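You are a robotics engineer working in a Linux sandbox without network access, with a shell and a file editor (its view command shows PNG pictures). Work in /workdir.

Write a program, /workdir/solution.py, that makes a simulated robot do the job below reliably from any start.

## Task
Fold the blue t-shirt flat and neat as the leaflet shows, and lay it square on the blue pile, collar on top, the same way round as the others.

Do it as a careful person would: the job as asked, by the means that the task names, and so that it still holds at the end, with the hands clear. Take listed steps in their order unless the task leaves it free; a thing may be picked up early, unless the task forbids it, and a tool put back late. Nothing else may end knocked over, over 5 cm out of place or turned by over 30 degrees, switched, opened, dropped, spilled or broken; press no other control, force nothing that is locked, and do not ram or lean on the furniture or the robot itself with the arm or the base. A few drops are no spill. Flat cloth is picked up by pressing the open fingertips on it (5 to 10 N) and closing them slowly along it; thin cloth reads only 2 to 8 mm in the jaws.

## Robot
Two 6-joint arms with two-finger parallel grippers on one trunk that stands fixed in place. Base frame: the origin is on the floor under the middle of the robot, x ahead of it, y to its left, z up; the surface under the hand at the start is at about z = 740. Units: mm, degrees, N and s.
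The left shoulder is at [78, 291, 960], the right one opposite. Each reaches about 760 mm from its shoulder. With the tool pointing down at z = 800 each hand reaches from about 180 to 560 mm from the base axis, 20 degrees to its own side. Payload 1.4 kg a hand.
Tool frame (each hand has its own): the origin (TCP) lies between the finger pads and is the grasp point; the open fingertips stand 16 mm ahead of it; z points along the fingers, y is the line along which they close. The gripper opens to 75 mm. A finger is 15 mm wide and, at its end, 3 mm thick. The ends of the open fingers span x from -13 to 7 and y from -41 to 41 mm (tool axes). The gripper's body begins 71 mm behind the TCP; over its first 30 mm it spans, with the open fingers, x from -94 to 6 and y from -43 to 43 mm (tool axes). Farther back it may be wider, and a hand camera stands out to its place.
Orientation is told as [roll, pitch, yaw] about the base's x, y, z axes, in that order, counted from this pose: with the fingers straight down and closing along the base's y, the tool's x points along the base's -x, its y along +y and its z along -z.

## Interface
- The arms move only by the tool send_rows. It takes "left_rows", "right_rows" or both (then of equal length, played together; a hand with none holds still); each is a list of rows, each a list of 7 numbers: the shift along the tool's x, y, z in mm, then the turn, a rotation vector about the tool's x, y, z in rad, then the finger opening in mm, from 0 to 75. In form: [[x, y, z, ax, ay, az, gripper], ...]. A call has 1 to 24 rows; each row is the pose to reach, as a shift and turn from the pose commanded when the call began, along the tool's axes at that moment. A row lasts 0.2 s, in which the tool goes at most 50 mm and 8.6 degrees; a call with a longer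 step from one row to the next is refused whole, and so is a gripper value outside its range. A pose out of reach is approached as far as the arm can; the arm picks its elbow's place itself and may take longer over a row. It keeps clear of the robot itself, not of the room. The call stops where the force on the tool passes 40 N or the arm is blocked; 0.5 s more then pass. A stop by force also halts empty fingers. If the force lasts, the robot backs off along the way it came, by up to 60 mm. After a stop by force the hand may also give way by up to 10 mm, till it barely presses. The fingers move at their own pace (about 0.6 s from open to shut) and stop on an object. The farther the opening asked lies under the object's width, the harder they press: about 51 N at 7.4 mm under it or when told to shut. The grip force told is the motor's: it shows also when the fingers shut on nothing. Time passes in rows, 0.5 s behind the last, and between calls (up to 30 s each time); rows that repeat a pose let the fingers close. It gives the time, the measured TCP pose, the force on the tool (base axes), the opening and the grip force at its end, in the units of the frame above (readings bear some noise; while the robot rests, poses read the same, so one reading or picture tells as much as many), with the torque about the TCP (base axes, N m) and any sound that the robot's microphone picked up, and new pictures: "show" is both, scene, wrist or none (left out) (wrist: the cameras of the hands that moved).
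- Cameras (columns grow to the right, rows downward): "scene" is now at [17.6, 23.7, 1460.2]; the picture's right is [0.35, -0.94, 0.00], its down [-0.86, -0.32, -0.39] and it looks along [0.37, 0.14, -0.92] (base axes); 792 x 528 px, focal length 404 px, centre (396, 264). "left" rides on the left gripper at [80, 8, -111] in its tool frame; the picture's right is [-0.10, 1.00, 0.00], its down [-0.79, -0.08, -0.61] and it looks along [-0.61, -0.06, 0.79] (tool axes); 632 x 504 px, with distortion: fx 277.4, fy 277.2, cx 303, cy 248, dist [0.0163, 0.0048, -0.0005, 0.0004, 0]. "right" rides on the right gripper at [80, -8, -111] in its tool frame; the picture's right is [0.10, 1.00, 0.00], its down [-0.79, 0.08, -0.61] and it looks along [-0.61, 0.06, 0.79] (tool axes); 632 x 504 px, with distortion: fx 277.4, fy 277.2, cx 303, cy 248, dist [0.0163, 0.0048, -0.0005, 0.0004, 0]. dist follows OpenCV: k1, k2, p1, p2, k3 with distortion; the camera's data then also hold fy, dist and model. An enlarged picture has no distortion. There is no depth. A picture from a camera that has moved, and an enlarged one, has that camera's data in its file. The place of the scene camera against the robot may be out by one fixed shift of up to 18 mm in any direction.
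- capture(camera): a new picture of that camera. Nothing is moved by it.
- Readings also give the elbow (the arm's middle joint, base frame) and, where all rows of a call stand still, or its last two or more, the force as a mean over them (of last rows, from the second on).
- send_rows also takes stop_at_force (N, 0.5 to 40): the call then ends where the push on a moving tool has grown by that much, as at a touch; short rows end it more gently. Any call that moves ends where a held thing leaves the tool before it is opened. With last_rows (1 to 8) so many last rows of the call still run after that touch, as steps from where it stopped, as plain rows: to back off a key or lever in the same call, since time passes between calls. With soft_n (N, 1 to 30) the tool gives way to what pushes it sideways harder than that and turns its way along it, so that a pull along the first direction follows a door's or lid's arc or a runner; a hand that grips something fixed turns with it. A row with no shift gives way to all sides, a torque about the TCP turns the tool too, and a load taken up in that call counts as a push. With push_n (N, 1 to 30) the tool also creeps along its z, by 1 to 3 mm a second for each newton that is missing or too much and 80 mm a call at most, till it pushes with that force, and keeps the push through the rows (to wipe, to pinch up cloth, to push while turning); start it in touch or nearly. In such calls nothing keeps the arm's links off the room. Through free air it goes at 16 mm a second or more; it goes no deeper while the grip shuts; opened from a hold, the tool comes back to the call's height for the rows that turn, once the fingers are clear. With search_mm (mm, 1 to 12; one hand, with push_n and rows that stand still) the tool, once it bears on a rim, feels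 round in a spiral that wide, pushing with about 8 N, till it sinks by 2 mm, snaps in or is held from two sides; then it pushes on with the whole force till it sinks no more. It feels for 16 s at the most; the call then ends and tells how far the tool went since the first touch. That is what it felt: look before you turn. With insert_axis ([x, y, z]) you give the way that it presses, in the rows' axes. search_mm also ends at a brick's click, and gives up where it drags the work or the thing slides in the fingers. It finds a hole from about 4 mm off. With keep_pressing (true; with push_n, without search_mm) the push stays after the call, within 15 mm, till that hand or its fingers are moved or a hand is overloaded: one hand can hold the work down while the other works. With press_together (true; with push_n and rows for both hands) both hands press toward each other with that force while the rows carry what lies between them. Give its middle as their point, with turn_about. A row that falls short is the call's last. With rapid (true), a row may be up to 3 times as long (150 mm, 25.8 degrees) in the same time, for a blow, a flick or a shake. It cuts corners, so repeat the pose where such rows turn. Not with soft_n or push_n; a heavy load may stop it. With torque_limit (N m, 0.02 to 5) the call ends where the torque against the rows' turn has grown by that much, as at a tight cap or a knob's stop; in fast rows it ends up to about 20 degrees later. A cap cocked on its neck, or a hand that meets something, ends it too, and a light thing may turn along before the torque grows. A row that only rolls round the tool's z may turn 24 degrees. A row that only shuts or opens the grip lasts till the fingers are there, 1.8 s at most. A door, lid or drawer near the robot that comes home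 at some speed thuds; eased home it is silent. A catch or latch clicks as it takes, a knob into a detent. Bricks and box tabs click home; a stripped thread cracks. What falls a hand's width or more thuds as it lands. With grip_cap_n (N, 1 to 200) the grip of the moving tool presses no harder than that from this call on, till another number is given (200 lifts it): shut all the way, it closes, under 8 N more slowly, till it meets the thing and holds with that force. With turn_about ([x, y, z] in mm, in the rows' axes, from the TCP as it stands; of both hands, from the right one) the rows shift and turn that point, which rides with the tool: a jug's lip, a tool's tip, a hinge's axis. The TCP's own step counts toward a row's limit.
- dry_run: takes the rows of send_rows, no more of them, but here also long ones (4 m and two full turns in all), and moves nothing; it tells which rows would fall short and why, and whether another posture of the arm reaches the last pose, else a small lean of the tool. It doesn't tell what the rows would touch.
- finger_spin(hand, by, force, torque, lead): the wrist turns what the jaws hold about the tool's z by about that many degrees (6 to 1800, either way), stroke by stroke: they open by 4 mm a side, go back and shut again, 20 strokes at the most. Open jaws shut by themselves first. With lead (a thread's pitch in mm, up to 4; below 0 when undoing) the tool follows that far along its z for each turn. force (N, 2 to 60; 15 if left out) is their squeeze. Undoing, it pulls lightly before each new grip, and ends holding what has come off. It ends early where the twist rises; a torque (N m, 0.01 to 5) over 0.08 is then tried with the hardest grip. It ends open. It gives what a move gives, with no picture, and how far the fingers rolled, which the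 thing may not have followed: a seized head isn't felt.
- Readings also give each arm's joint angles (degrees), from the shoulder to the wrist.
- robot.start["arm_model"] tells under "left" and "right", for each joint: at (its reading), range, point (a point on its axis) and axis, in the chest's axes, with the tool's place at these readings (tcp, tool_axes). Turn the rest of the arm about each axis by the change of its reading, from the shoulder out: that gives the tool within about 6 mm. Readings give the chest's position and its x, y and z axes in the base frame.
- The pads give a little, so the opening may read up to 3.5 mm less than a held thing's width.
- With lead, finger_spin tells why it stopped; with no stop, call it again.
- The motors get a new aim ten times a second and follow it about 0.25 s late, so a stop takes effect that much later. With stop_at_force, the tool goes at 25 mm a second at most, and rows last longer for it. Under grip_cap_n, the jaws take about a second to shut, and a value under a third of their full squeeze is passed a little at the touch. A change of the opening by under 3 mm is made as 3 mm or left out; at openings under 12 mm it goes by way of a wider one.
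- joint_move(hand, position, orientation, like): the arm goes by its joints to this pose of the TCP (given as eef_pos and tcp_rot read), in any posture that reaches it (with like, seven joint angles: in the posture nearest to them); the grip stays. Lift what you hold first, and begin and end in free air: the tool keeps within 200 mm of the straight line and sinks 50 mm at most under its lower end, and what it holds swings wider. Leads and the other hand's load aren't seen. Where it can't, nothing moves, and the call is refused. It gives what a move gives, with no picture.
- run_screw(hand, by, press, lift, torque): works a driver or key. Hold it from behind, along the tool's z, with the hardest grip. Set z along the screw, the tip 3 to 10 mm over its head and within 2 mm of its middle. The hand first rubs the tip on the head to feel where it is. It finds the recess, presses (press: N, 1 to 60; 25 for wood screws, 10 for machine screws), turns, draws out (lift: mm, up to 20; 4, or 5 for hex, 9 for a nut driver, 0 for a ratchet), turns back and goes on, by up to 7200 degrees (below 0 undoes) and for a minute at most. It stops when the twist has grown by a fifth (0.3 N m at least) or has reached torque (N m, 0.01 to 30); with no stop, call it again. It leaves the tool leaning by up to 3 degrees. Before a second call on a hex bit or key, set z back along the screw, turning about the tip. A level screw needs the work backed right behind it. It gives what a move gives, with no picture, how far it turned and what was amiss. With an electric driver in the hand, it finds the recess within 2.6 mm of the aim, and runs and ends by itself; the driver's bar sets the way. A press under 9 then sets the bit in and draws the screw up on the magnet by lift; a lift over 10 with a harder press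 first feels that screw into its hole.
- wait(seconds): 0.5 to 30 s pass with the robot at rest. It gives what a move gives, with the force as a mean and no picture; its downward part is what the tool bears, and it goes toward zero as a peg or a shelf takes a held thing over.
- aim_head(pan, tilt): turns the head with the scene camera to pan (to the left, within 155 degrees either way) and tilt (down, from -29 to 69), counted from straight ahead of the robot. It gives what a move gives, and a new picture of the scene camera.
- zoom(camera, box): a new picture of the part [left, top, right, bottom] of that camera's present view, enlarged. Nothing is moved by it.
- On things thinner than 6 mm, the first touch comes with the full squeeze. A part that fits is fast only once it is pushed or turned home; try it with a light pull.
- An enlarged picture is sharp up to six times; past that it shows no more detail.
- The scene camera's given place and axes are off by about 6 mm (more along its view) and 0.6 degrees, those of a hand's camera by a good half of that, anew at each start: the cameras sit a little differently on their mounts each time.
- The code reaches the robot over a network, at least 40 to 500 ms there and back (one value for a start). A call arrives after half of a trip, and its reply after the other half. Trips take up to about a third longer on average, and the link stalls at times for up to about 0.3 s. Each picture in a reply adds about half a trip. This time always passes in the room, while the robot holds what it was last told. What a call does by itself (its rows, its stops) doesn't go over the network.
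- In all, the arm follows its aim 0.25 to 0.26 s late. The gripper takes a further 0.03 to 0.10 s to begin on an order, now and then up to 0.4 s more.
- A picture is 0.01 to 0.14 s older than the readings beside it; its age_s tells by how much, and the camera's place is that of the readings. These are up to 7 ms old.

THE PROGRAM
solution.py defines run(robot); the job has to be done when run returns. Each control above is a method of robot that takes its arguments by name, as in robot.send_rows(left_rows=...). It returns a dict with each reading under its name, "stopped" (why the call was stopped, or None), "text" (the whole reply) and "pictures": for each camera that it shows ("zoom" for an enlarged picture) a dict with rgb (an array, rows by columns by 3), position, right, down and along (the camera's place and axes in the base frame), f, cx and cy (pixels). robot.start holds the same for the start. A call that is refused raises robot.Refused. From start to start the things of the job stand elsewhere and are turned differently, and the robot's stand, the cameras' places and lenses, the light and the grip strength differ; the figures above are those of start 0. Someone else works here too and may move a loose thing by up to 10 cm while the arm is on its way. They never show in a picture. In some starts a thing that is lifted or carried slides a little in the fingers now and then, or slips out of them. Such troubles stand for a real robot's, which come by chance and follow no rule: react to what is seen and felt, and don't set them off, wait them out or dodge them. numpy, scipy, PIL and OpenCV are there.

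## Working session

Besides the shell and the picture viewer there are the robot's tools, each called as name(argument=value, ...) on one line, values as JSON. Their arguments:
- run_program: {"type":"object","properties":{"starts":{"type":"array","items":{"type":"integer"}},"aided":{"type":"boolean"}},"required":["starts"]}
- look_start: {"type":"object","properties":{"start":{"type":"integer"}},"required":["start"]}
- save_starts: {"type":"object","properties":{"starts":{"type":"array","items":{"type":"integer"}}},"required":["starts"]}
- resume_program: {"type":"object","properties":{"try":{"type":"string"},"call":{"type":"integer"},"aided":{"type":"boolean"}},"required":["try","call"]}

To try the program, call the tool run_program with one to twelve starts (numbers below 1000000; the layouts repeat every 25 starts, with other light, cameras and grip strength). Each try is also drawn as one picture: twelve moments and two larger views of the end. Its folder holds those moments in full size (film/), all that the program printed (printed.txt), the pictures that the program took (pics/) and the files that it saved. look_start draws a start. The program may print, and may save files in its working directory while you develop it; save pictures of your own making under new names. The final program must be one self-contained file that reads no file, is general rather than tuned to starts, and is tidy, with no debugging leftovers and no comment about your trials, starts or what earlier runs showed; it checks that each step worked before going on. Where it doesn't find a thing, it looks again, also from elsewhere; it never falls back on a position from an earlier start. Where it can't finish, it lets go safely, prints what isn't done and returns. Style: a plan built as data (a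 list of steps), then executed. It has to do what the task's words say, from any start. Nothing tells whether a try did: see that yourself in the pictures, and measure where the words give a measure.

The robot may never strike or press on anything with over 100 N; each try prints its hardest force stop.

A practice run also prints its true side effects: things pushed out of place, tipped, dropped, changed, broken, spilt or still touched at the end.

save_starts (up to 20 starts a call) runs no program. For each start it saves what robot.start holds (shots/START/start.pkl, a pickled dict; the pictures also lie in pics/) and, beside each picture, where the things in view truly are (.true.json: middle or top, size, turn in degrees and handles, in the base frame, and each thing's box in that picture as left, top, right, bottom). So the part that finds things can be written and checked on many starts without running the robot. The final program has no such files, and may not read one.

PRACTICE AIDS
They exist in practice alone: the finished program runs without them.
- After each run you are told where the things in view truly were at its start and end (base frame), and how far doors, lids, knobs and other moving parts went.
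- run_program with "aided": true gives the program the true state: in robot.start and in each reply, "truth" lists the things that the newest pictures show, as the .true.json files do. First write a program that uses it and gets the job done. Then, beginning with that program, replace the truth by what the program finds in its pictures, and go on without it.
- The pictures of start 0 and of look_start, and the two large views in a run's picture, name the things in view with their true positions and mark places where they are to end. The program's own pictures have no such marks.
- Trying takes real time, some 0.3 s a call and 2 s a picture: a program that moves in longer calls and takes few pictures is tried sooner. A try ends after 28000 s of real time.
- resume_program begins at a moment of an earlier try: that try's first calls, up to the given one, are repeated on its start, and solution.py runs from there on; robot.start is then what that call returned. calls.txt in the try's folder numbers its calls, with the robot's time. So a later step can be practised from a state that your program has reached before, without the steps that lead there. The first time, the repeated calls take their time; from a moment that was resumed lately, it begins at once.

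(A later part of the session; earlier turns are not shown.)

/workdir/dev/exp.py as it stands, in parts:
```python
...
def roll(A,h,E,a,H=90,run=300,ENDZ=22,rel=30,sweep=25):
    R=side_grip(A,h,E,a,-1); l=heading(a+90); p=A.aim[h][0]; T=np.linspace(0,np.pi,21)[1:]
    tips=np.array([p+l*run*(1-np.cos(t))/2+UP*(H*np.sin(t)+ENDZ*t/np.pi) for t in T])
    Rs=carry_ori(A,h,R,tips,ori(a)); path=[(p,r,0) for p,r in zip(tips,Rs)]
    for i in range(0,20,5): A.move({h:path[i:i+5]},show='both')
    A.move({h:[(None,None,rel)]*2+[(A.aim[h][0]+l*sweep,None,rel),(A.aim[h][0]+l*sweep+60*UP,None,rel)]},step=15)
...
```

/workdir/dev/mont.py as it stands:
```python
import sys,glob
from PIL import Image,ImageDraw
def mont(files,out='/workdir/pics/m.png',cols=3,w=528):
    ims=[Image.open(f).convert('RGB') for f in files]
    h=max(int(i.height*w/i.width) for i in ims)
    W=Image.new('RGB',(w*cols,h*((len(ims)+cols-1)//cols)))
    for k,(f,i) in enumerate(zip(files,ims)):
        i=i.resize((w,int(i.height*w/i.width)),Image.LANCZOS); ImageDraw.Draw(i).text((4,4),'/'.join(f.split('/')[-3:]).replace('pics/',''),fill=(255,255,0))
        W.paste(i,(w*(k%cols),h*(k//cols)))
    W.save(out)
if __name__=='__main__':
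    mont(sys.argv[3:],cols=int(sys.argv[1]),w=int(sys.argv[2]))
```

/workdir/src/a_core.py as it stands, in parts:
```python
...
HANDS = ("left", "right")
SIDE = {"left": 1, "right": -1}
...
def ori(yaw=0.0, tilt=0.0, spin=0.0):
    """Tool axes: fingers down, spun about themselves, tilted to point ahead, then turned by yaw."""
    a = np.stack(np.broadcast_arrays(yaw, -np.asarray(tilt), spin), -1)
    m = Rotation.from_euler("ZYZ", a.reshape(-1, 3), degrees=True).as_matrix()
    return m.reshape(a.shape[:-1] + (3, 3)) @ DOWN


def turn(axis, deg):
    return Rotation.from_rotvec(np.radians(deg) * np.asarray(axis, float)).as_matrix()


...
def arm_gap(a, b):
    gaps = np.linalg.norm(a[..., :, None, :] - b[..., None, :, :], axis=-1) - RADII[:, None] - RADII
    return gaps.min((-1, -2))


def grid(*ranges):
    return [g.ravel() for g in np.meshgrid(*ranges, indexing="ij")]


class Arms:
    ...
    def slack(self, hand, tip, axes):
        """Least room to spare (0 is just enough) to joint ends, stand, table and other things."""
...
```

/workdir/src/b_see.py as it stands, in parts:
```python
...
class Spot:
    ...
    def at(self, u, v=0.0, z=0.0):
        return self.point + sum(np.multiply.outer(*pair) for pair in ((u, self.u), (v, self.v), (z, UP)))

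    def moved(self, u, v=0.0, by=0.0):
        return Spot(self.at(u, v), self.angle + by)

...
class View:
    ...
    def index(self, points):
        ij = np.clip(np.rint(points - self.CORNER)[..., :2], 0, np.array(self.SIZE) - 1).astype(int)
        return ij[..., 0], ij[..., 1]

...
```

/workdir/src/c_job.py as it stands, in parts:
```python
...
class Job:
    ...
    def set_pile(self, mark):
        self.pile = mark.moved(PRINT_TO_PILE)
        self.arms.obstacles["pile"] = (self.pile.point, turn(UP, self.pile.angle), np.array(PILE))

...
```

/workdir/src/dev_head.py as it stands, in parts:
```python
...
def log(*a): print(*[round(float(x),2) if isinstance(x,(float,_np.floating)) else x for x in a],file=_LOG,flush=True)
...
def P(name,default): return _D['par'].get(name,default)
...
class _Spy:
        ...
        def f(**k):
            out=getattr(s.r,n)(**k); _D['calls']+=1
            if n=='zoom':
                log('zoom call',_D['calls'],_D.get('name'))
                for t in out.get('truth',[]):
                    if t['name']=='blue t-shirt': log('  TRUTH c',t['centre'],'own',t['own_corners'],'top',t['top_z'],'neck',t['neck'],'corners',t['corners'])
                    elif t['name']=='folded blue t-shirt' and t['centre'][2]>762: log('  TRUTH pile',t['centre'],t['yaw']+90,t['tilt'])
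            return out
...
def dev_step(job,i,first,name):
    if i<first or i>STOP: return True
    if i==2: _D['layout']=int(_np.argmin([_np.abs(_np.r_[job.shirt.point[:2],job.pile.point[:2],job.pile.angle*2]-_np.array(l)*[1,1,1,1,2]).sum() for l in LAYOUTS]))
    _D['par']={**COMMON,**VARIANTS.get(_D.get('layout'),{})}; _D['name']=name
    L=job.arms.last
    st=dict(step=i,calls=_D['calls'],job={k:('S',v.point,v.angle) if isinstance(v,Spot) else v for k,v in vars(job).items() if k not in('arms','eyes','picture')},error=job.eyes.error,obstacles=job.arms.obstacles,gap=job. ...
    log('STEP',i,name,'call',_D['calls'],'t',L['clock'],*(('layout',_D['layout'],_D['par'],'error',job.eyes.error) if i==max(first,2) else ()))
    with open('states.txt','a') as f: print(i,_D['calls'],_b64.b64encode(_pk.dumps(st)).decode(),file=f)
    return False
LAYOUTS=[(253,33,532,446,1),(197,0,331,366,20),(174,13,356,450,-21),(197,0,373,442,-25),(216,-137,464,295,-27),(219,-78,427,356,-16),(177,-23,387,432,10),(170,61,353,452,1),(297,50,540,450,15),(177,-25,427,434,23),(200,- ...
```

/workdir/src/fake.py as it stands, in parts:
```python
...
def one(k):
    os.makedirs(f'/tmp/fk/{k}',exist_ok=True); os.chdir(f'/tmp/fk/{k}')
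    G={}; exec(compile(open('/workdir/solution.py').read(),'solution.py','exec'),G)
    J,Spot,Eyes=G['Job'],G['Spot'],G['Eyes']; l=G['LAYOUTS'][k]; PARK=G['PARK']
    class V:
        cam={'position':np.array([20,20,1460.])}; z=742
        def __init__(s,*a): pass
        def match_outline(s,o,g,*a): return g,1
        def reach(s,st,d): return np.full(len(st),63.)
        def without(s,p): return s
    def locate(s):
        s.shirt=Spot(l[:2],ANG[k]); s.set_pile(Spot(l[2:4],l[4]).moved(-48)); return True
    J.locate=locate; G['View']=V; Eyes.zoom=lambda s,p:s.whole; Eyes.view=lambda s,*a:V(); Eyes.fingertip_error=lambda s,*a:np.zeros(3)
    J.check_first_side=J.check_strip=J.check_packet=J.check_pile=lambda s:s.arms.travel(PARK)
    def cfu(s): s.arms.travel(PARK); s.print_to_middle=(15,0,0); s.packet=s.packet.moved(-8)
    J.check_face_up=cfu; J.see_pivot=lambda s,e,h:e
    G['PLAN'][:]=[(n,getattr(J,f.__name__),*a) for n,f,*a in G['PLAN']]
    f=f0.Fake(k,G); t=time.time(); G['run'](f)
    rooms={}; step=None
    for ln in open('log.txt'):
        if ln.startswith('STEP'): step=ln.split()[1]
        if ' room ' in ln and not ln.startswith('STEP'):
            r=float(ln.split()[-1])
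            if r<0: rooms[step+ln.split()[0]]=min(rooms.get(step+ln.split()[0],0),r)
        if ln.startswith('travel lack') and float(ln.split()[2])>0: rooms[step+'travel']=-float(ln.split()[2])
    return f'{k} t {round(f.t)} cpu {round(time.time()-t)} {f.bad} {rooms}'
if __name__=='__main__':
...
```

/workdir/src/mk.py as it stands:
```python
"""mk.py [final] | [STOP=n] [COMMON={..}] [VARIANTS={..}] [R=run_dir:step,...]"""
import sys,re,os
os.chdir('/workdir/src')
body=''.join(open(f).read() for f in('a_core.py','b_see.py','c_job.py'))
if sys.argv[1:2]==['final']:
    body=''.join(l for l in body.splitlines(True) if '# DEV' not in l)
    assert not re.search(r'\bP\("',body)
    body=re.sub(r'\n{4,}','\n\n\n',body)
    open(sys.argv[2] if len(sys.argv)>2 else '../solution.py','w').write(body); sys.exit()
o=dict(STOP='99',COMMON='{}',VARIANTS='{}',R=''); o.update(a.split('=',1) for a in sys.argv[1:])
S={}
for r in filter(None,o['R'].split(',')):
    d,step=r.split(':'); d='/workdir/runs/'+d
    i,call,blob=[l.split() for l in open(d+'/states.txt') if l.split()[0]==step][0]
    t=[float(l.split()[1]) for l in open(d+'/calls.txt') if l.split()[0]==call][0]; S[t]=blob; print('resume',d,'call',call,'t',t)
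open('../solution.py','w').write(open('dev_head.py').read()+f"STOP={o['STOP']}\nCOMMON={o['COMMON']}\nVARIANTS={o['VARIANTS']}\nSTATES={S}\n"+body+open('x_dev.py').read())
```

View /workdir/pics/m.png

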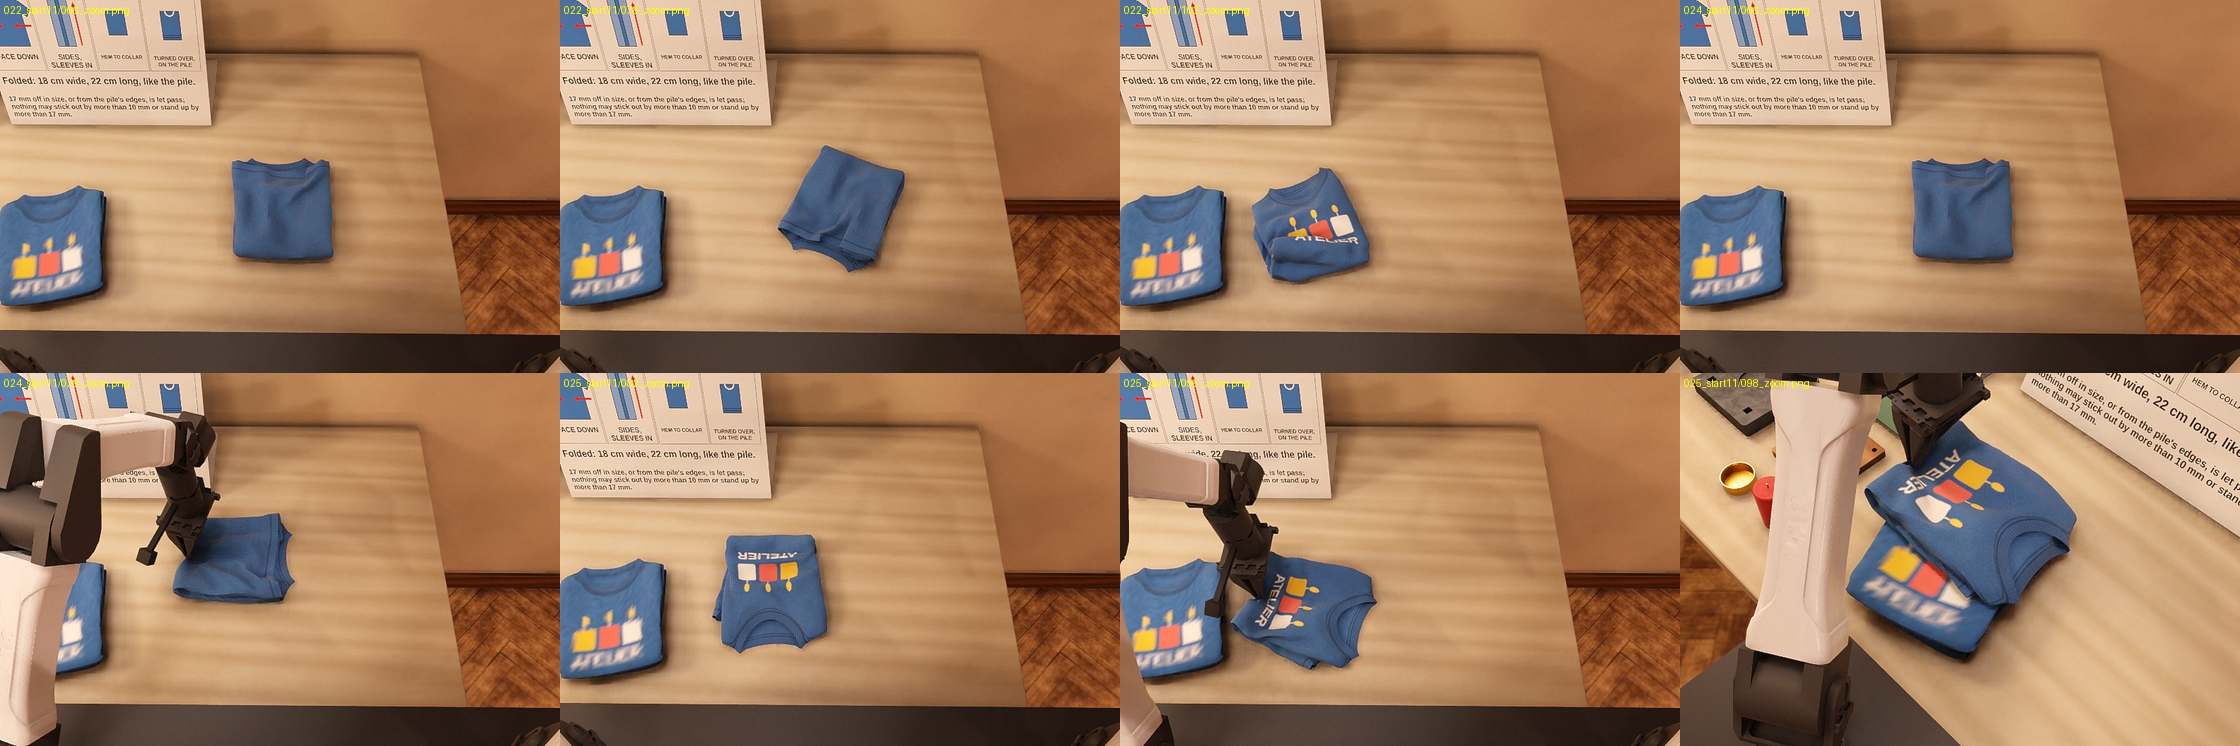

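```bash
cd /workdir/src; sed -i "s/job.eyes.whole.items() if/(job.eyes.whole or {}).items() if/" dev_head.py; sed -i 's/    J.locate=locate;/    Eyes.aim=lambda s,*a:setattr(s,"whole",f.start["pictures"]["scene"]); J.locate=locate;/' fake.py;  python3 mk.py; time SKIP=1 python3 fake.py; grep -hE "^(slide|abreast|twirl)" /tmp/fk/{0,3,8,11,24}/log.txt
```

```text
0 t 140 cpu 1 {('left joint', 10): -2.9, ('left joint', 20): -2.9, ('left joint', 80): -19.4, ('left joint', 90): -56.4, ('right joint', 90): -48.3} {'12abreast': -178.0, '12travel': -1.98}
1 t 133 cpu 1 {('right joint', 20): -6.5, ('right joint', 30): -6.5, ('left table', 70): -21.5, ('right table', 70): -7.6, ('left table', 80): -31.5, ('right table', 80): -17.6, ('left joint', 90): -34.4, ('right joint', 90): -26.6, ('left joint', 110): -3.6} {'12abreast': -112.0}
2 t 135 cpu 1 {('left joint', 20): -5.1, ('left joint', 30): -5.1, ('right table', 80): -3.8, ('left joint', 90): -26.7, ('right joint', 90): -22.4} {'12abreast': -89.0}
3 t 134 cpu 1 {('right joint', 20): -6.5, ('right joint', 30): -6.5, ('right table', 80): -3.8, ('left joint', 80): -26.0, ('left joint', 90): -26.7, ('right joint', 90): -22.4} {'12abreast': -89.0}
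4 t 132 cpu 1 {('right joint', 20): -2.1, ('right joint', 30): -2.1, ('left joint', 80): -16.8, ('left joint', 90): -49.4, ('right joint', 90): -41.4} {'12abreast': -157.0}
5 t 133 cpu 1 {('right joint', 20): -2.1, ('right joint', 30): -2.1, ('left joint', 80): -14.2, ('left joint', 90): -43.6, ('right joint', 90): -36.1} {'12abreast': -140.0}
6 t 134 cpu 1 {('right joint', 20): -4.0, ('right joint', 30): -4.0, ('left joint', 80): -14.7, ('left joint', 90): -43.6, ('right joint', 90): -36.1} {'12abreast': -140.0}
7 t 135 cpu 1 {('left joint', 20): -2.1, ('left joint', 30): -2.1, ('right table', 70): -5.1, ('right table', 80): -17.6, ('left joint', 90): -29.8, ('right joint', 90): -21.1} {'12abreast': -99.0}
8 t 141 cpu 1 {('left joint', 20): -2.1, ('left joint', 30): -2.1, ('left joint', 50): -15.5, ('left joint', 60): -15.4, ('left joint', 80): -32.0, ('left joint', 90): -67.3, ('right joint', 90): -66.7, ('left joint', 100): -57.1, ('right joint', 100): -58.0, ('left joint', 130): -5.7} {'11slide': -55.0, '11travel': -2.3, '12abreast': -211.0, '12travel': -4.88}
9 t 134 cpu 1 {('right joint', 10): -3.8, ('right joint', 20): -3.8, ('left joint', 70): -19.4, ('left joint', 80): -43.8, ('left joint', 90): -54.6, ('right joint', 90): -46.7} {'12abreast': -173.0, '12travel': -1.98}
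10 t 132 cpu 1 {('right joint', 20): -2.1, ('right joint', 30): -2.1, ('left joint', 80): -18.7, ('left joint', 90): -31.9, ('right joint', 90): -25.7} {'12abreast': -105.0}
11 t 132 cpu 1 {('right joint', 10): -6.5, ('right joint', 20): -6.5, ('left table', 70): -24.0, ('right table', 70): -10.1, ('left table', 80): -31.5, ('right table', 80): -17.6, ('left joint', 80): -22.1, ('left joint', 90): -34.4, ('right joint', 90): -26.6} {'12abreast': -112.0}
12 t 149 cpu 1 {('left joint', 20): -2.1, ('left joint', 30): -2.1, ('left joint', 50): -2.9, ('left joint', 80): -32.0, ('left joint', 90): -54.2, ('right joint', 90): -21.4, ('left joint', 100): -61.5, ('right joint', 100): -61.5} {'12abreast': -194.0, '12travel': -4.88}
13 t 135 cpu 1 {('left joint', 20): -3.9, ('left joint', 30): -3.9, ('right table', 70): -5.1, ('right table', 80): -17.6, ('left joint', 90): -29.8, ('right joint', 90): -21.1} {'12abreast': -99.0}
14 t 137 cpu 1 {('left joint', 20): -2.1, ('left joint', 30): -2.1, ('left joint', 40): -0.4, ('left joint', 80): -28.7, ('left joint', 90): -52.9, ('right joint', 90): -45.1} {'12abreast': -168.0, '12travel': -4.13}
15 t 132 cpu 1 {('right joint', 20): -2.1, ('right joint', 30): -2.1, ('left joint', 70): -19.4, ('left joint', 80): -47.1, ('left joint', 90): -72.1, ('right joint', 90): -62.9} {'12abreast': -225.0, '12travel': -1.98}
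16 t 133 cpu 1 {('right joint', 10): -6.5, ('right joint', 20): -6.5, ('right joint', 30): -2.3, ('right table', 70): -10.1, ('right table', 80): -17.6, ('left joint', 80): -7.3, ('left joint', 90): -29.8, ('right joint', 90): -21.1} {'12abreast': -99.0}
17 t 134 cpu 1 {('left joint', 20): -2.1, ('left joint', 30): -2.1, ('left table', 70): -5.1, ('right table', 70): -5.1, ('left table', 80): -17.6, ('right table', 80): -17.6, ('left joint', 90): -32.3, ('right joint', 90): -24.4} {'12abreast': -106.0}
18 t 136 cpu 1 {('left joint', 20): -2.1, ('left joint', 30): -2.1, ('right table', 80): -17.6, ('left joint', 90): -26.6, ('right joint', 90): -15.7} {'12abreast': -89.0}
19 t 133 cpu 1 {('right joint', 20): -2.1, ('right joint', 30): -2.1, ('right table', 80): -3.8, ('left joint', 80): -26.0, ('left joint', 90): -27.2, ('right joint', 90): -17.1} {'12abreast': -91.0}
20 t 131 cpu 1 {('right joint', 20): -2.1, ('right joint', 30): -2.1, ('left table', 70): -24.0, ('right table', 70): -10.1, ('left table', 80): -31.5, ('right table', 80): -17.6, ('left joint', 80): -28.5, ('right joint', 80): -7.8, ('left joint', 90): -34.4, ('right joint', 90): -26.6, ('left joint', 110): -0.4} {'12abreast': -112.0}
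21 t 132 cpu 1 {('right joint', 10): -6.5, ('right joint', 20): -6.5, ('left joint', 80): -32.5, ('right joint', 80): -21.1, ('left joint', 90): -37.7, ('right joint', 90): -30.9} {'12abreast': -122.0}
22 t 136 cpu 1 {('left joint', 20): -2.1, ('left joint', 30): -2.1, ('left joint', 70): -9.4, ('left joint', 80): -19.4, ('left joint', 90): -64.5, ('right joint', 90): -55.9, ('left joint', 120): -1.9, ('left joint', 130): -0.8} {'12abreast': -202.0, '12travel': -1.98}
23 t 136 cpu 1 {('left joint', 20): -2.1, ('left joint', 30): -2.1, ('left table', 80): -31.5, ('right table', 80): -17.6, ('left joint', 90): -34.4, ('right joint', 90): -26.6} {'12abreast': -112.0}
24 t 139 cpu 1 {('left joint', 20): -2.1, ('left joint', 30): -2.1, ('left joint', 90): -49.4, ('right joint', 90): -41.4} {'12abreast': -157.0}
The shirt is folded and lies on the pile.
The shirt is folded and lies on the pile.
The shirt is folded and lies on the pile.
The shirt is folded and lies on the pile.
The shirt is folded and lies on the pile.
The shirt is folded and lies on the pile.
The shirt is folded and lies on the pile.
The shirt is folded and lies on the pile.
The shirt is folded and lies on the pile.
The shirt is folded and lies on the pile.
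The shirt is folded and lies on the pile.
The shirt is folded and lies on the pile.
The shirt is folded and lies on the pile.
The shirt is folded and lies on the pile.
The shirt is folded and lies on the pile.
The shirt is folded and lies on the pile.
The shirt is folded and lies on the pile.
The shirt is folded and lies on the pile.
The shirt is folded and lies on the pile.
The shirt is folded and lies on the pile.
The shirt is folded and lies on the pile.
The shirt is folded and lies on the pile.
The shirt is folded and lies on the pile.
The shirt is folded and lies on the pile.
The shirt is folded and lies on the pile.
twirl left -200.0 -37.62
slide Spot((532.0,446.0),1.0) Spot((413.0,175.0),-10.0) side -90 skew -19.21 offset 41.41 lean -30 spin 0 room 16
abreast [10. 40.] room -178
slide Spot((413.0,175.0),-10.0) Spot((532.0,446.0),1.0) side 90 skew -19.21 offset 24.78 lean 20 spin 180 room 35
twirl right 192.5 -47.65
slide Spot((373.0,442.0),-25.0) Spot((360.0,175.0),-5.0) side -90 skew 12.21 offset -36.73 lean 0 spin 180 room 46
abreast [20. 45.] room -89
slide Spot((360.0,175.0),-5.0) Spot((373.0,442.0),-25.0) side 90 skew 12.21 offset -4.4 lean 20 spin 180 room 33
twirl left -202.5 -35.47
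slide Spot((540.0,450.0),15.0) Spot((427.0,175.0),-15.0) side -90 skew -22.34 offset 57.0 lean -20 spin 0 room -55
abreast [10. 30.] room -211
slide Spot((427.0,175.0),-15.0) Spot((540.0,450.0),15.0) side 90 skew -22.34 offset 16.0 lean 10 spin 180 room 31
twirl right 192.5 -47.65
slide Spot((345.0,402.0),12.0) Spot((390.0,175.0),-5.0) side -90 skew 7.71 offset 2.79 lean 0 spin 180 room 46
abreast [55. 50.] room -112
slide Spot((390.0,175.0),-5.0) Spot((345.0,402.0),12.0) side 90 skew 7.71 offset -28.52 lean 20 spin 180 room 35
twirl left -200.0 -35.22
slide Spot((407.0,493.0),19.0) Spot((400.0,175.0),-10.0) side -90 skew -5.76 offset 28.94 lean 0 spin 180 room 46
abreast [30. 40.] room -157
slide Spot((400.0,175.0),-10.0) Spot((407.0,493.0),19.0) side 90 skew -5.76 offset -9.77 lean 20 spin 180 room 35
real	0m12.640s
user	0m23.543s
sys	0m0.502s
```

```bash
cd /workdir/src; python3 - <<'EOF'
s=open('c_job.py').read()
a=s.index('    def abreast('); b=s.index('    def let_go(')
s=s[:a]+'''    def abreast(self, stations, apart):
        """Poses of two hands that face each other and close along u, at stations (spot, height, pitch, give).

        The hands lean away from the robot, by the same angle times each station's give, as far as reach asks."""
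        tilts, best = np.arange(10, 56, 5.0), None
        tips = {h: np.array([spot.at(0, apart * SIDE[h], z) for spot, z, *_ in stations]) for h in HANDS}
        for lean in range(0, 61, 10):
            axes = {h: np.stack([turn(spot.v, pitch - give * lean) @ ori(spot.angle - 90 * SIDE[h], tilts)
                                 for spot, _, pitch, give in stations], 1) for h in HANDS}
            (left, left_balls), (right, right_balls) = (self.arms.slack(h, tips[h], axes[h]) for h in HANDS)
            room = np.minimum(np.minimum.outer(left.min(-1), right.min(-1)),
                              arm_gap(left_balls[:, None], right_balls).min(-1) - 10)
            merit = np.minimum(room, 12) - 0.1 * (np.add.outer(abs(tilts - 30), abs(tilts - 30)) + lean)
            picks = np.unravel_index(merit.argmax(), merit.shape)
            if best is None or merit.max() > best[0]:
                best = merit.max(), {h: [(p, a, None) for p, a in zip(tips[h], axes[h][i])] for h, i in zip(HANDS, picks)}
                note = tilts[list(picks)], lean, round(room[picks])  # DEV
        log("abreast", *note[:2], "room", note[2])  # DEV
        return best[1]

'''+s[b:]
s=s.replace('''        stations = [(fold.moved(-depth), 0, scoop), (fold.moved(-depth - 20), 80, scoop), (fold.moved(-depth - 20), high, scoop),
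                    (end.moved(215), high, scoop)]
        stations += [(end.moved(a), z, scoop + (P("EP", 0) - scoop) * s) for a, z, s in zip(along, height, t)]
''','''        stations = [(fold.moved(-depth), 0, scoop, 0), (fold.moved(-depth - 20), 80, scoop, 0.2),
                    (fold.moved(-depth - 50), high, 0, 0.7), (end.moved(205), high, 0, 1)]
        stations += [(end.moved(a), z, -P("EP", 10) * s, 1 - s) for a, z, s in zip(along, height, t)]
''')
s=s.replace("np.arange(-180, 180, 90.0))","np.arange(-180, 180, 10.0))")
s=s.replace('''        lean, spin = grid(leans, [0, 180])
        axes = ori(np.array([f.angle for f in faces[:1] + faces]), lean[:, None], spin[:, None])
''','''        lean, spin, roll = grid(leans, [0, 180], [0, -5, 5, -10, 10])
        axes = ori(np.array([f.angle for f in faces[:1] + faces]), lean[:, None], spin[:, None])
        axes = np.array([[turn(f.u, r) for f in faces[:1] + faces] for r in roll]) @ axes
''').replace("+ (180 - spin) / 30)","+ (180 - spin) / 30 + 2 * abs(roll))").replace('"spin", spin[i], "room", round(room))  # DEV\n        self.set_pile(pile)','"spin", spin[i], "roll", roll[i], "room", round(room))  # DEV\n        self.set_pile(pile)')
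s=s.replace('P("CLR", 25)','P("CLR", 18)')
open('c_job.py','w').write(s)
s=open('dev_head.py').read().replace("(297,50,540,450,15)","(297,50,528,471,28)"); open('dev_head.py','w').write(s)
s=open('fake.py').read().replace("return f'{k} t {round(f.t)} cpu {round(time.time()-t)} {f.bad} {rooms}'","return f'{k} t {round(f.t)} cpu {round(time.time()-t)} { {a:b for a,b in f.bad.items() if a[1]>30 or b<-7} } {rooms}'").replace("    G={}; exec","    G={'print':lambda *a,**k:print(*a,**k) if 'file' in k or 'Stopped' in a[0] else None}; exec"); open('fake.py','w').write(s)
EOF
python3 mk.py; time SKIP=1 python3 fake.py; grep -hE "^(slide|abreast|twirl)" /tmp/fk/{0,3,8,11,12,24}/log.txt
```

```text
0 t 142 cpu 1 {('left joint', 80): -4.3, ('left joint', 90): -3.7} {}
1 t 136 cpu 1 {('left joint', 110): -3.6} {}
2 t 137 cpu 1 {} {}
3 t 137 cpu 1 {} {}
4 t 135 cpu 1 {('left joint', 80): -4.3} {}
5 t 136 cpu 1 {('left joint', 80): -4.3} {}
6 t 137 cpu 1 {('left joint', 80): -4.3} {}
7 t 138 cpu 1 {} {}
8 t 144 cpu 1 {('left joint', 80): -11.9, ('left joint', 90): -5.4, ('left joint', 130): -8.5, ('left joint', 140): -0.8} {'12abreast': -2.0}
9 t 137 cpu 1 {('left joint', 80): -4.3} {}
10 t 135 cpu 1 {('left joint', 80): -4.3} {}
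11 t 136 cpu 1 {} {}
12 t 145 cpu 1 {('left joint', 50): -2.9, ('left joint', 80): -11.9, ('left joint', 90): -7.3} {'12abreast': -2.0}
13 t 137 cpu 1 {} {}
14 t 139 cpu 1 {('left joint', 80): -7.0, ('left joint', 90): -0.5} {'12abreast': -2.0}
15 t 135 cpu 1 {('left joint', 80): -4.3} {}
16 t 136 cpu 1 {} {}
17 t 136 cpu 1 {} {}
18 t 138 cpu 1 {} {}
19 t 136 cpu 1 {} {}
20 t 134 cpu 1 {('left joint', 110): -0.4} {}
21 t 135 cpu 1 {('left joint', 70): -1.9, ('left joint', 80): -4.3} {}
22 t 138 cpu 1 {('left joint', 80): -4.3, ('left joint', 130): -1.9} {}
23 t 139 cpu 1 {} {}
24 t 141 cpu 1 {('left joint', 80): -4.3, ('left joint', 90): -1.7} {}
twirl left 190.0 -4.0
slide Spot((532.0,446.0),1.0) Spot((413.0,175.0),-10.0) side -90 skew -19.21 offset 41.41 lean -30 spin 0 roll 0 room 16
abreast [20. 30.] 30 room 10
slide Spot((413.0,175.0),-10.0) Spot((532.0,446.0),1.0) side 90 skew -19.21 offset 24.78 lean 20 spin 180 roll 0 room 35
twirl right 192.5 -4.25
slide Spot((373.0,442.0),-25.0) Spot((360.0,175.0),-5.0) side -90 skew 12.21 offset -36.73 lean 0 spin 180 roll 0 room 46
abreast [20. 35.] 20 room 11
slide Spot((360.0,175.0),-5.0) Spot((373.0,442.0),-25.0) side 90 skew 12.21 offset -4.4 lean 20 spin 180 roll 0 room 33
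twirl right 187.5 -3.75
slide Spot((528.0,471.0),28.0) Spot((437.0,175.0),-15.0) side -90 skew -23.59 offset 57.0 lean 0 spin 180 roll 10 room 30
abreast [25. 40.] 20 room -2
slide Spot((437.0,175.0),-15.0) Spot((528.0,471.0),28.0) side 90 skew -23.59 offset 9.48 lean 10 spin 0 roll 0 room 16
twirl right 192.5 -4.25
slide Spot((345.0,402.0),12.0) Spot((390.0,175.0),-5.0) side -90 skew 7.71 offset 2.79 lean 0 spin 180 roll 0 room 46
abreast [20. 30.] 30 room 10
slide Spot((390.0,175.0),-5.0) Spot((345.0,402.0),12.0) side 90 skew 7.71 offset -28.52 lean 20 spin 180 roll 0 room 35
twirl right 187.5 -3.75
slide Spot((468.0,488.0),30.0) Spot((417.0,175.0),-15.0) side -90 skew -16.75 offset 57.0 lean 0 spin 180 roll 0 room 20
abreast [25. 35.] 20 room -2
slide Spot((417.0,175.0),-15.0) Spot((468.0,488.0),30.0) side 90 skew -16.75 offset -2.7 lean 10 spin 180 roll 0 room 41
twirl left 190.0 -4.0
slide Spot((407.0,493.0),19.0) Spot((400.0,175.0),-10.0) side -90 skew -5.76 offset 28.94 lean 0 spin 180 roll 0 room 46
abreast [20. 30.] 30 room 10
slide Spot((400.0,175.0),-10.0) Spot((407.0,493.0),19.0) side 90 skew -5.76 offset -9.77 lean 20 spin 180 roll 0 room 35
real	0m16.853s
user	0m30.770s
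sys	0m1.288s
```

```bash
cd /workdir/src; echo "Job.length=215" > x_dev.py; python3 mk.py COMMON="{'pics':1}" R=028_start22:9
```

```text
resume /workdir/runs/028_start22 call 50 t 113.3
```

resume_program(try="028_start22", call=50, aided=true)

```text
start 22: the program ran to its end; ended at 244 s after 57 calls; force stops 0; side effects: none; picture: runs/033_start22/film.png
truly, at the start (base frame, mm): blue t-shirt middle [478.0, 50.0, 742.0], its own corners (two of the hem, then the upper outer ends) [[247.0, -117.0, 742.0], [247.0, 216.0, 742.0], [593.0, 302.0, 743.0], [593.0, -202.0, 743.0]], the middle of its top edge [681.0, 50.0, 742.0], 100% lying open; folded blue t-shirt middle [467.0, 448.0, 771.0], turned -66.0 degrees; folded blue t-shirt middle [474.0, 454.0, 750.0], turned -68.0 degrees
truly, at the end (base frame, mm): blue t-shirt middle [429.0, 412.0, 793.0], its own corners (two of the hem, then the upper outer ends) [[483.0, 509.0, 786.0], [527.0, 401.0, 786.0], [460.0, 466.0, 787.0], [499.0, 435.0, 790.0]], the middle of its top edge [545.0, 450.0, 783.0], 31% lying open; red pillar candle middle [287.0, 670.0, 771.0], turned 90.0 degrees; candle socket middle [287.0, 755.0, 748.0], turned 90.0 degrees; folded blue t-shirt middle [434.0, 422.0, 771.0], turned -62.0 degrees; folded blue t-shirt middle [441.0, 424.0, 750.0], turned -66.0 degrees; top frame middle [402.0, 710.0, 746.0], turned -90.0 degrees
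The shirt is folded and lies on the pile.
```

```bash
cd /workdir; cut -c1-170 runs/033_start22/log.txt; python3 dev/mont.py 4 560 $(ls runs/033_start22/pics/*zoom.png | tail -8)
```

```text
STEP 9 turn the packet round call 50 t 113.3 layout 22 {'pics': 1} error [11.3 12.6  3.6]
twirl right 192.25 -4.23
  t=119.1 r aim [429.4  12.8 810. ] err [-2.3 -1.3  0.3] ori [-62.  -0.   0.] F [-1.9, -1.7, -0.9] gap 74.8
  t=120.3 r aim [429.4  12.8 756. ] err [-1.8  2.7  2.4] ori [-62.  -0.  -0.] F [-1.7, -1.5, 0.9] gap 74.8
  t=121.3 r aim [429.4  12.8 753.5] err [-1.4  1.7  2.6] ori [-62.  -0.   0.] F [0.6, -0.4, 0.0] gap 74.8
  t=122.3 r aim [429.4  12.8 751. ] err [-1.8  1.8  1.5] ori [-62.  -0.  -0.] F [-2.3, -2.0, 2.4] gap 74.8
  t=123.4 r aim [429.4  12.8 749.8] err [-1.   1.7  2.1] ori [-62.  -0.   0.] F [1.0, 0.6, 1.5] gap 74.8
  t=124.4 r aim [429.4  12.8 747.3] err [-1.3  2.1  3.3] ori [-62.  -0.  -0.] F [-1.0, -0.8, 3.2] gap 74.8
  t=125.4 r aim [429.4  12.8 746.1] err [-1.4  1.7  3.5] ori [-62.  -0.  -0.] F [0.6, -1.2, 5.4] gap 74.8
  t=131.2 r aim [409.  -27.6 746.1] err [-1.8  3.8  4.3] ori [26. -0.  1.] F [-1.8, -0.6, 3.3] gap 74.8
  t=136.8 r aim [387.7 -69.7 746.1] err [2.  3.1 2.8] ori [118.  -0.  -1.] F [-0.2, 2.2, 9.2] gap 74.6
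  t=138.2 r aim [385.  -75.  746.1] err [2.9 3.  2.9] ori [130.  -0.  -1.] F [-0.5, 2.3, 8.0] gap 74.6
course right [0. 0. 0.] room 78
  t=139.9 r aim [385.  -75.  816.1] err [-0.6 -0.8 -1.4] ori [130.  -0.  -0.] F [-0.6, 0.3, -0.9] gap 74.8
STEP 10 check the packet again call 61 t 139.9
  t=145.5 r aim [ 284.9 -478.7  923.7] err [-0.3  1.1 -0.7] ori [ 3.  0. -0.] F [0.2, -0.4, -0.6] gap 74.8
  t=148.7 r aim [ 130. -520.  965.] err [-0.8  0.8 -0.7] ori [-60.   0.  -0.] F [0.9, -1.0, 0.0] gap 74.8
zoom call 64 check the packet again
  TRUTH c [384.0, -73.0, 752.0] own [[288.0, -55.0, 747.0], [293.0, -109.0, 745.0], [342.0, -33.0, 751.0], [347.0, -111.0, 748.0]] top 788.0 neck [267.0, -95.0, 742.0] co
  TRUTH pile [467.0, 448.0, 771.0] 24.0 0
packet Spot((479.9,-67.6),183.7) length 229.0 [178. 182. 184. 185. 185. 185. 187. 186. 188. 182. 186.]
STEP 11 slide the pile within reach of both hands call 64 t 148.7
zoom call 65 slide the pile within reach of both hands
  TRUTH c [384.0, -73.0, 752.0] own [[288.0, -55.0, 747.0], [293.0, -109.0, 745.0], [342.0, -33.0, 751.0], [347.0, -111.0, 748.0]] top 788.0 neck [267.0, -95.0, 742.0] co
  TRUTH pile [467.0, 448.0, 771.0] 24.0 0
pile Spot((458.8,446.9),23.1) 0.86
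slide Spot((458.8,446.9),23.1) Spot((420.0,175.0),-10.0) side -90 skew -14.66 offset 51.15 lean 0 spin 180 roll 0 room 46
  t=153.1 l aim [456.8 581.9 835. ] err [ 2.2 -0.   1.7] ori [113.  -0.  -0.] F [-2.0, -1.6, -0.3] gap 75.0
  t=154.6 l aim [456.8 581.9 754. ] err [ 0.4 -0.2  2.6] ori [113.  -0.  -0.] F [-0.1, -0.4, -0.1] gap 75.0
  t=155.6 l aim [456.8 581.9 751.5] err [ 0.5 -0.6  2.9] ori [113.  -0.  -0.] F [0.3, -0.1, -0.1] gap 75.0
  t=156.6 l aim [456.8 581.9 749. ] err [ 0.5 -1.   2. ] ori [113.  -0.  -0.] F [1.5, 0.2, 0.4] gap 75.0
  t=157.6 l aim [456.8 581.9 746.5] err [1.1 0.5 1.8] ori [113.  -0.  -0.] F [-0.5, 0.8, 0.5] gap 75.0
  t=158.6 l aim [456.8 581.9 744. ] err [1.1 0.1 2.3] ori [113.  -0.  -0.] F [0.8, 0.0, 0.5] gap 75.0
  t=159.6 l aim [456.8 581.9 741.5] err [-0.1 -0.2  1.5] ori [113.  -0.  -0.] F [-0.7, -0.1, 0.9] gap 75.0
  t=160.6 l aim [456.8 581.9 739. ] err [-0.1 -0.1  1.8] ori [113.  -0.  -0.] F [0.2, -0.6, 0.0] gap 75.0
  t=161.6 l aim [456.8 581.9 736.5] err [-0.3  0.1  3. ] ori [113.  -0.  -0.] F [1.9, 1.9, 4.4] gap 74.9
  t=166.8 l aim [488.3 267.6 742.5] err [ 2.3  3.5 -1.6] ori [80.  1.  0.] F [1.6, 0.6, -0.2] gap 75.0
  t=168.6 l aim [492.1 289.2 837.5] err [-0.   0.  -2.4] ori [80.  0.  0.] F [-0.4, 1.1, -0.9] gap 75.0
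  t=172.3 l aim [130. 520. 965.] err [-0.6 -2.7 -0.4] ori [60.  0.  0.] F [0.9, 1.2, 0.2] gap 75.0
zoom call 78 slide the pile within reach of both hands
  TRUTH c [384.0, -73.0, 752.0] own [[288.0, -55.0, 747.0], [293.0, -109.0, 745.0], [342.0, -33.0, 751.0], [347.0, -111.0, 748.0]] top 788.0 neck [267.0, -95.0, 742.0] co
pile Spot((430.1,179.3),-12.8) 0.87
STEP 12 turn the packet over onto the pile call 78 t 172.3
abreast [15. 35.] 30 room 13
  t=178.9 l aim [462.   -8.6 795. ] err [ 4.7  1.9 -2.2] ori [-84.  15.  -8.] F [2.6, -2.0, -0.8] gap 44.2
  t=178.9 r aim [ 469.8 -128.3  795. ] err [-1.7 -0.6  2.7] ori [88. 34. 10.] F [-0.3, -0.5, -0.5] gap 43.9
  t=180.2 l aim [462.   -8.6 751. ] err [5.  1.6 0.1] ori [-84.  15.  -8.] F [1.6, -0.7, 1.6] gap 44.2
  t=180.2 r aim [ 469.8 -128.3  751. ] err [-0.7 -0.7  3.1] ori [88. 34. 10.] F [0.0, -0.4, 0.9] gap 43.9
  t=181.3 l aim [462.   -8.6 748.5] err [ 3.8  0.9 -0. ] ori [-84.  15.  -8.] F [3.7, -1.4, 3.3] gap 44.2
  t=181.3 r aim [ 469.8 -128.3  748.5] err [-0.8 -0.5  2.9] ori [88. 34. 10.] F [-0.7, -0.6, 1.0] gap 43.9
  t=182.3 l aim [462.   -8.6 747.3] err [3.4 0.9 0.7] ori [-84.  15.  -8.] F [2.6, -0.9, 4.5] gap 44.2
  t=182.3 r aim [ 469.8 -128.3  746. ] err [-0.6  0.4  3.5] ori [88. 34. 10.] F [-1.6, -1.0, 3.3] gap 44.0
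  t=183.3 l aim [462.   -8.6 746.1] err [3.  0.7 1.7] ori [-84.  15.  -8.] F [3.3, -1.4, 4.4] gap 44.2
  t=183.3 r aim [ 469.8 -128.3  744.8] err [-1.   0.4  4.4] ori [88. 35. 10.] F [0.2, 0.2, 5.0] gap 44.0
  t=184.3 l aim [462.   -8.6 744.9] err [3.2 0.6 2.8] ori [-84.  15.  -8.] F [-1.2, 1.2, 2.5] gap 44.2
  t=184.3 r aim [ 469.8 -128.3  743.6] err [-1.2  1.4  4.9] ori [88. 35. 10.] F [-0.4, -0.8, 5.7] gap 44.0
  t=185.3 l aim [462.   -8.6 742.4] err [2.7 0.4 4.1] ori [-84.  15.  -8.] F [2.3, 0.5, 7.6] gap 44.2
  t=187.9 l aim [440.1 -10.  742.4] err [10.5 -2.2  6.9] ori [-85.  16.  -6.] F [3.9, 0.9, 10.1] gap 7.1
  t=187.9 r aim [ 447.8 -129.8  743.6] err [8.8 5.8 6.1] ori [89. 37.  7.] F [3.7, -0.2, 7.4] gap 8.2
  t=193.5 l aim [566.7 209.9 993. ] err [-0.8  1.2 -1.5] ori [-110.   13.   31.] F [-1.8, 0.9, -1.5] gap 6.4
  t=193.5 r aim [540.2  92.9 993. ] err [-1.5  1.  -2.3] ori [ 97.  30. -35.] F [-3.1, -1.5, -1.1] gap 7.4
  t=194.5 l aim [566.7 209.9 993. ] err [-0.7  1.3 -1.3] ori [-110.   13.   31.] F [-1.5, -0.1, -0.4] gap 6.4
  t=194.5 r aim [540.2  92.9 993. ] err [-1.5  1.1 -2.1] ori [ 97.  30. -35.] F [-0.8, -0.2, -1.0] gap 7.4
zoom call 89 turn the packet over onto the pile
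  TRUTH c [557.0, 154.0, 908.0] own [[564.0, 213.0, 812.0], [541.0, 104.0, 816.0], [554.0, 190.0, 853.0], [565.0, 142.0, 840.0]] top 1011.0 neck [578.0, 137.0, 789.0] cor
  TRUTH pile [438.0, 180.0, 771.0] -13.0 0
  t=198.6 l aim [366.8 255.2 804. ] err [ 2.6 -1.5  1.4] ori [-106.   15.   11.] F [0.2, -0.4, -0.1] gap 6.4
  t=198.6 r aim [340.3 138.1 804. ] err [3.2 2.3 3.3] ori [ 85.  35. -13.] F [0.2, -0.4, 1.7] gap 7.3
zoom call 91 turn the packet over onto the pile
  TRUTH c [429.0, 175.0, 794.0] own [[530.0, 213.0, 786.0], [491.0, 102.0, 786.0], [486.0, 196.0, 787.0], [495.0, 147.0, 792.0]] top 826.0 neck [538.0, 128.0, 783.0] corn
  TRUTH pile [438.0, 180.0, 771.0] -13.0 0
  t=205.7 l aim [342.4 260.7 804. ] err [ 0.2  0.7 -0.5] ori [-105.   15.   10.] F [0.8, -0.3, 0.2] gap 30.4
  t=205.7 r aim [315.9 143.7 804. ] err [-0.9 -0.9 -0.6] ori [ 84.  34. -12.] F [0.7, 2.4, -0.2] gap 30.4
course left [0. 0. 0.] room 55
course right [0. 0. 0.] room 4
course left [0. 0. 0.] room 4
  t=207.4 l aim [342.4 260.7 859. ] err [-0.1 -1.1 -0.1] ori [-106.   15.   10.] F [0.1, 0.1, -0.2] gap 30.4
  t=207.4 r aim [315.9 143.7 859. ] err [-0.4 -0.5 -1.5] ori [ 84.  34. -12.] F [-0.5, -0.5, -0.9] gap 30.4
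STEP 13 check how it lies call 93 t 207.4
  t=213.0 l aim [166.9 510.4 950.4] err [ 1.   0.3 -0.7] ori [39.  2. -2.] F [-0.2, -1.2, -0.9] gap 30.4
  t=213.0 r aim [ 212.  -520.6  950. ] err [-2.8  0.1 -1.5] ori [-42.   5.  -1.] F [0.7, -0.4, 0.9] gap 30.4
  t=214.4 l aim [130. 520. 965.] err [ 1.2 -0.2 -0.5] ori [60.  0. -0.] F [0.4, -0.7, 0.0] gap 30.4
  t=214.4 r aim [ 130. -520.  965.] err [-2.8 -0.4 -1.1] ori [-60.   0.   0.] F [0.2, -0.6, 0.7] gap 30.4
zoom call 96 check how it lies
  TRUTH c [427.0, 176.0, 793.0] own [[531.0, 213.0, 786.0], [491.0, 102.0, 786.0], [487.0, 196.0, 787.0], [495.0, 146.0, 790.0]] top 817.0 neck [539.0, 128.0, 783.0] corn
on pile [-30.2 -16.3] -5.5 0.87
STEP 14 slide the pile back to its place call 96 t 214.4
slide Spot((430.1,179.3),-12.8) Spot((458.8,446.9),23.1) side 90 skew -11.28 offset -9.74 lean 20 spin 180 roll 0 room 35
  t=220.7 l aim [412.   55.2 835. ] err [ 1.  -2.7 -1. ] ori [-103.  -20.   -0.] F [-1.1, 2.7, 0.0] gap 75.0
  t=222.1 l aim [412.   55.2 754. ] err [-2.2 -2.7  0.7] ori [-103.  -20.   -0.] F [0.0, -1.0, 0.4] gap 75.0
  t=223.1 l aim [412.   55.2 751.5] err [-2.1 -1.4  1. ] ori [-103.  -20.   -0.] F [0.2, 0.2, 0.9] gap 75.0
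  t=224.1 l aim [412.   55.2 749. ] err [-2.  -1.2  0.4] ori [-103.  -20.   -0.] F [-1.6, 0.6, 1.4] gap 75.0
  t=225.1 l aim [412.   55.2 746.5] err [-1.9 -1.   2.6] ori [-103.  -20.   -0.] F [-0.7, -1.0, 2.9] gap 74.9
  t=226.1 l aim [412.   55.2 745.3] err [-1.9 -1.   3.6] ori [-103.  -20.   -0.] F [-1.2, -0.4, 3.8] gap 74.9
  t=231.7 l aim [491.5 233.  751.9] err [ 1.6 -2.6 -0.3] ori [-82. -19.   0.] F [-0.8, -0.1, 0.2] gap 75.0
  t=235.5 l aim [508.1 355.9 751.9] err [ 1.  -4.4 -1.9] ori [-67. -19.   0.] F [-0.4, -0.6, -0.4] gap 75.0
  t=237.3 l aim [516.8 335.7 846.9] err [-1.2 -0.3 -0.7] ori [-67. -20.  -0.] F [1.6, 0.3, -0.3] gap 75.0
  t=243.0 l aim [130. 520. 965.] err [-0.5  0.7  1.7] ori [60. -0. -0.] F [0.4, -0.3, 0.4] gap 75.0
zoom call 107 slide the pile back to its place
  TRUTH c [429.0, 412.0, 793.0] own [[483.0, 509.0, 786.0], [527.0, 401.0, 786.0], [460.0, 466.0, 787.0], [499.0, 435.0, 790.0]] top 817.0 neck [545.0, 450.0, 783.0] corn
  TRUTH pile [434.0, 422.0, 771.0] 28.0 0
home [-38.5  -8.9] 6.1 0.85
```

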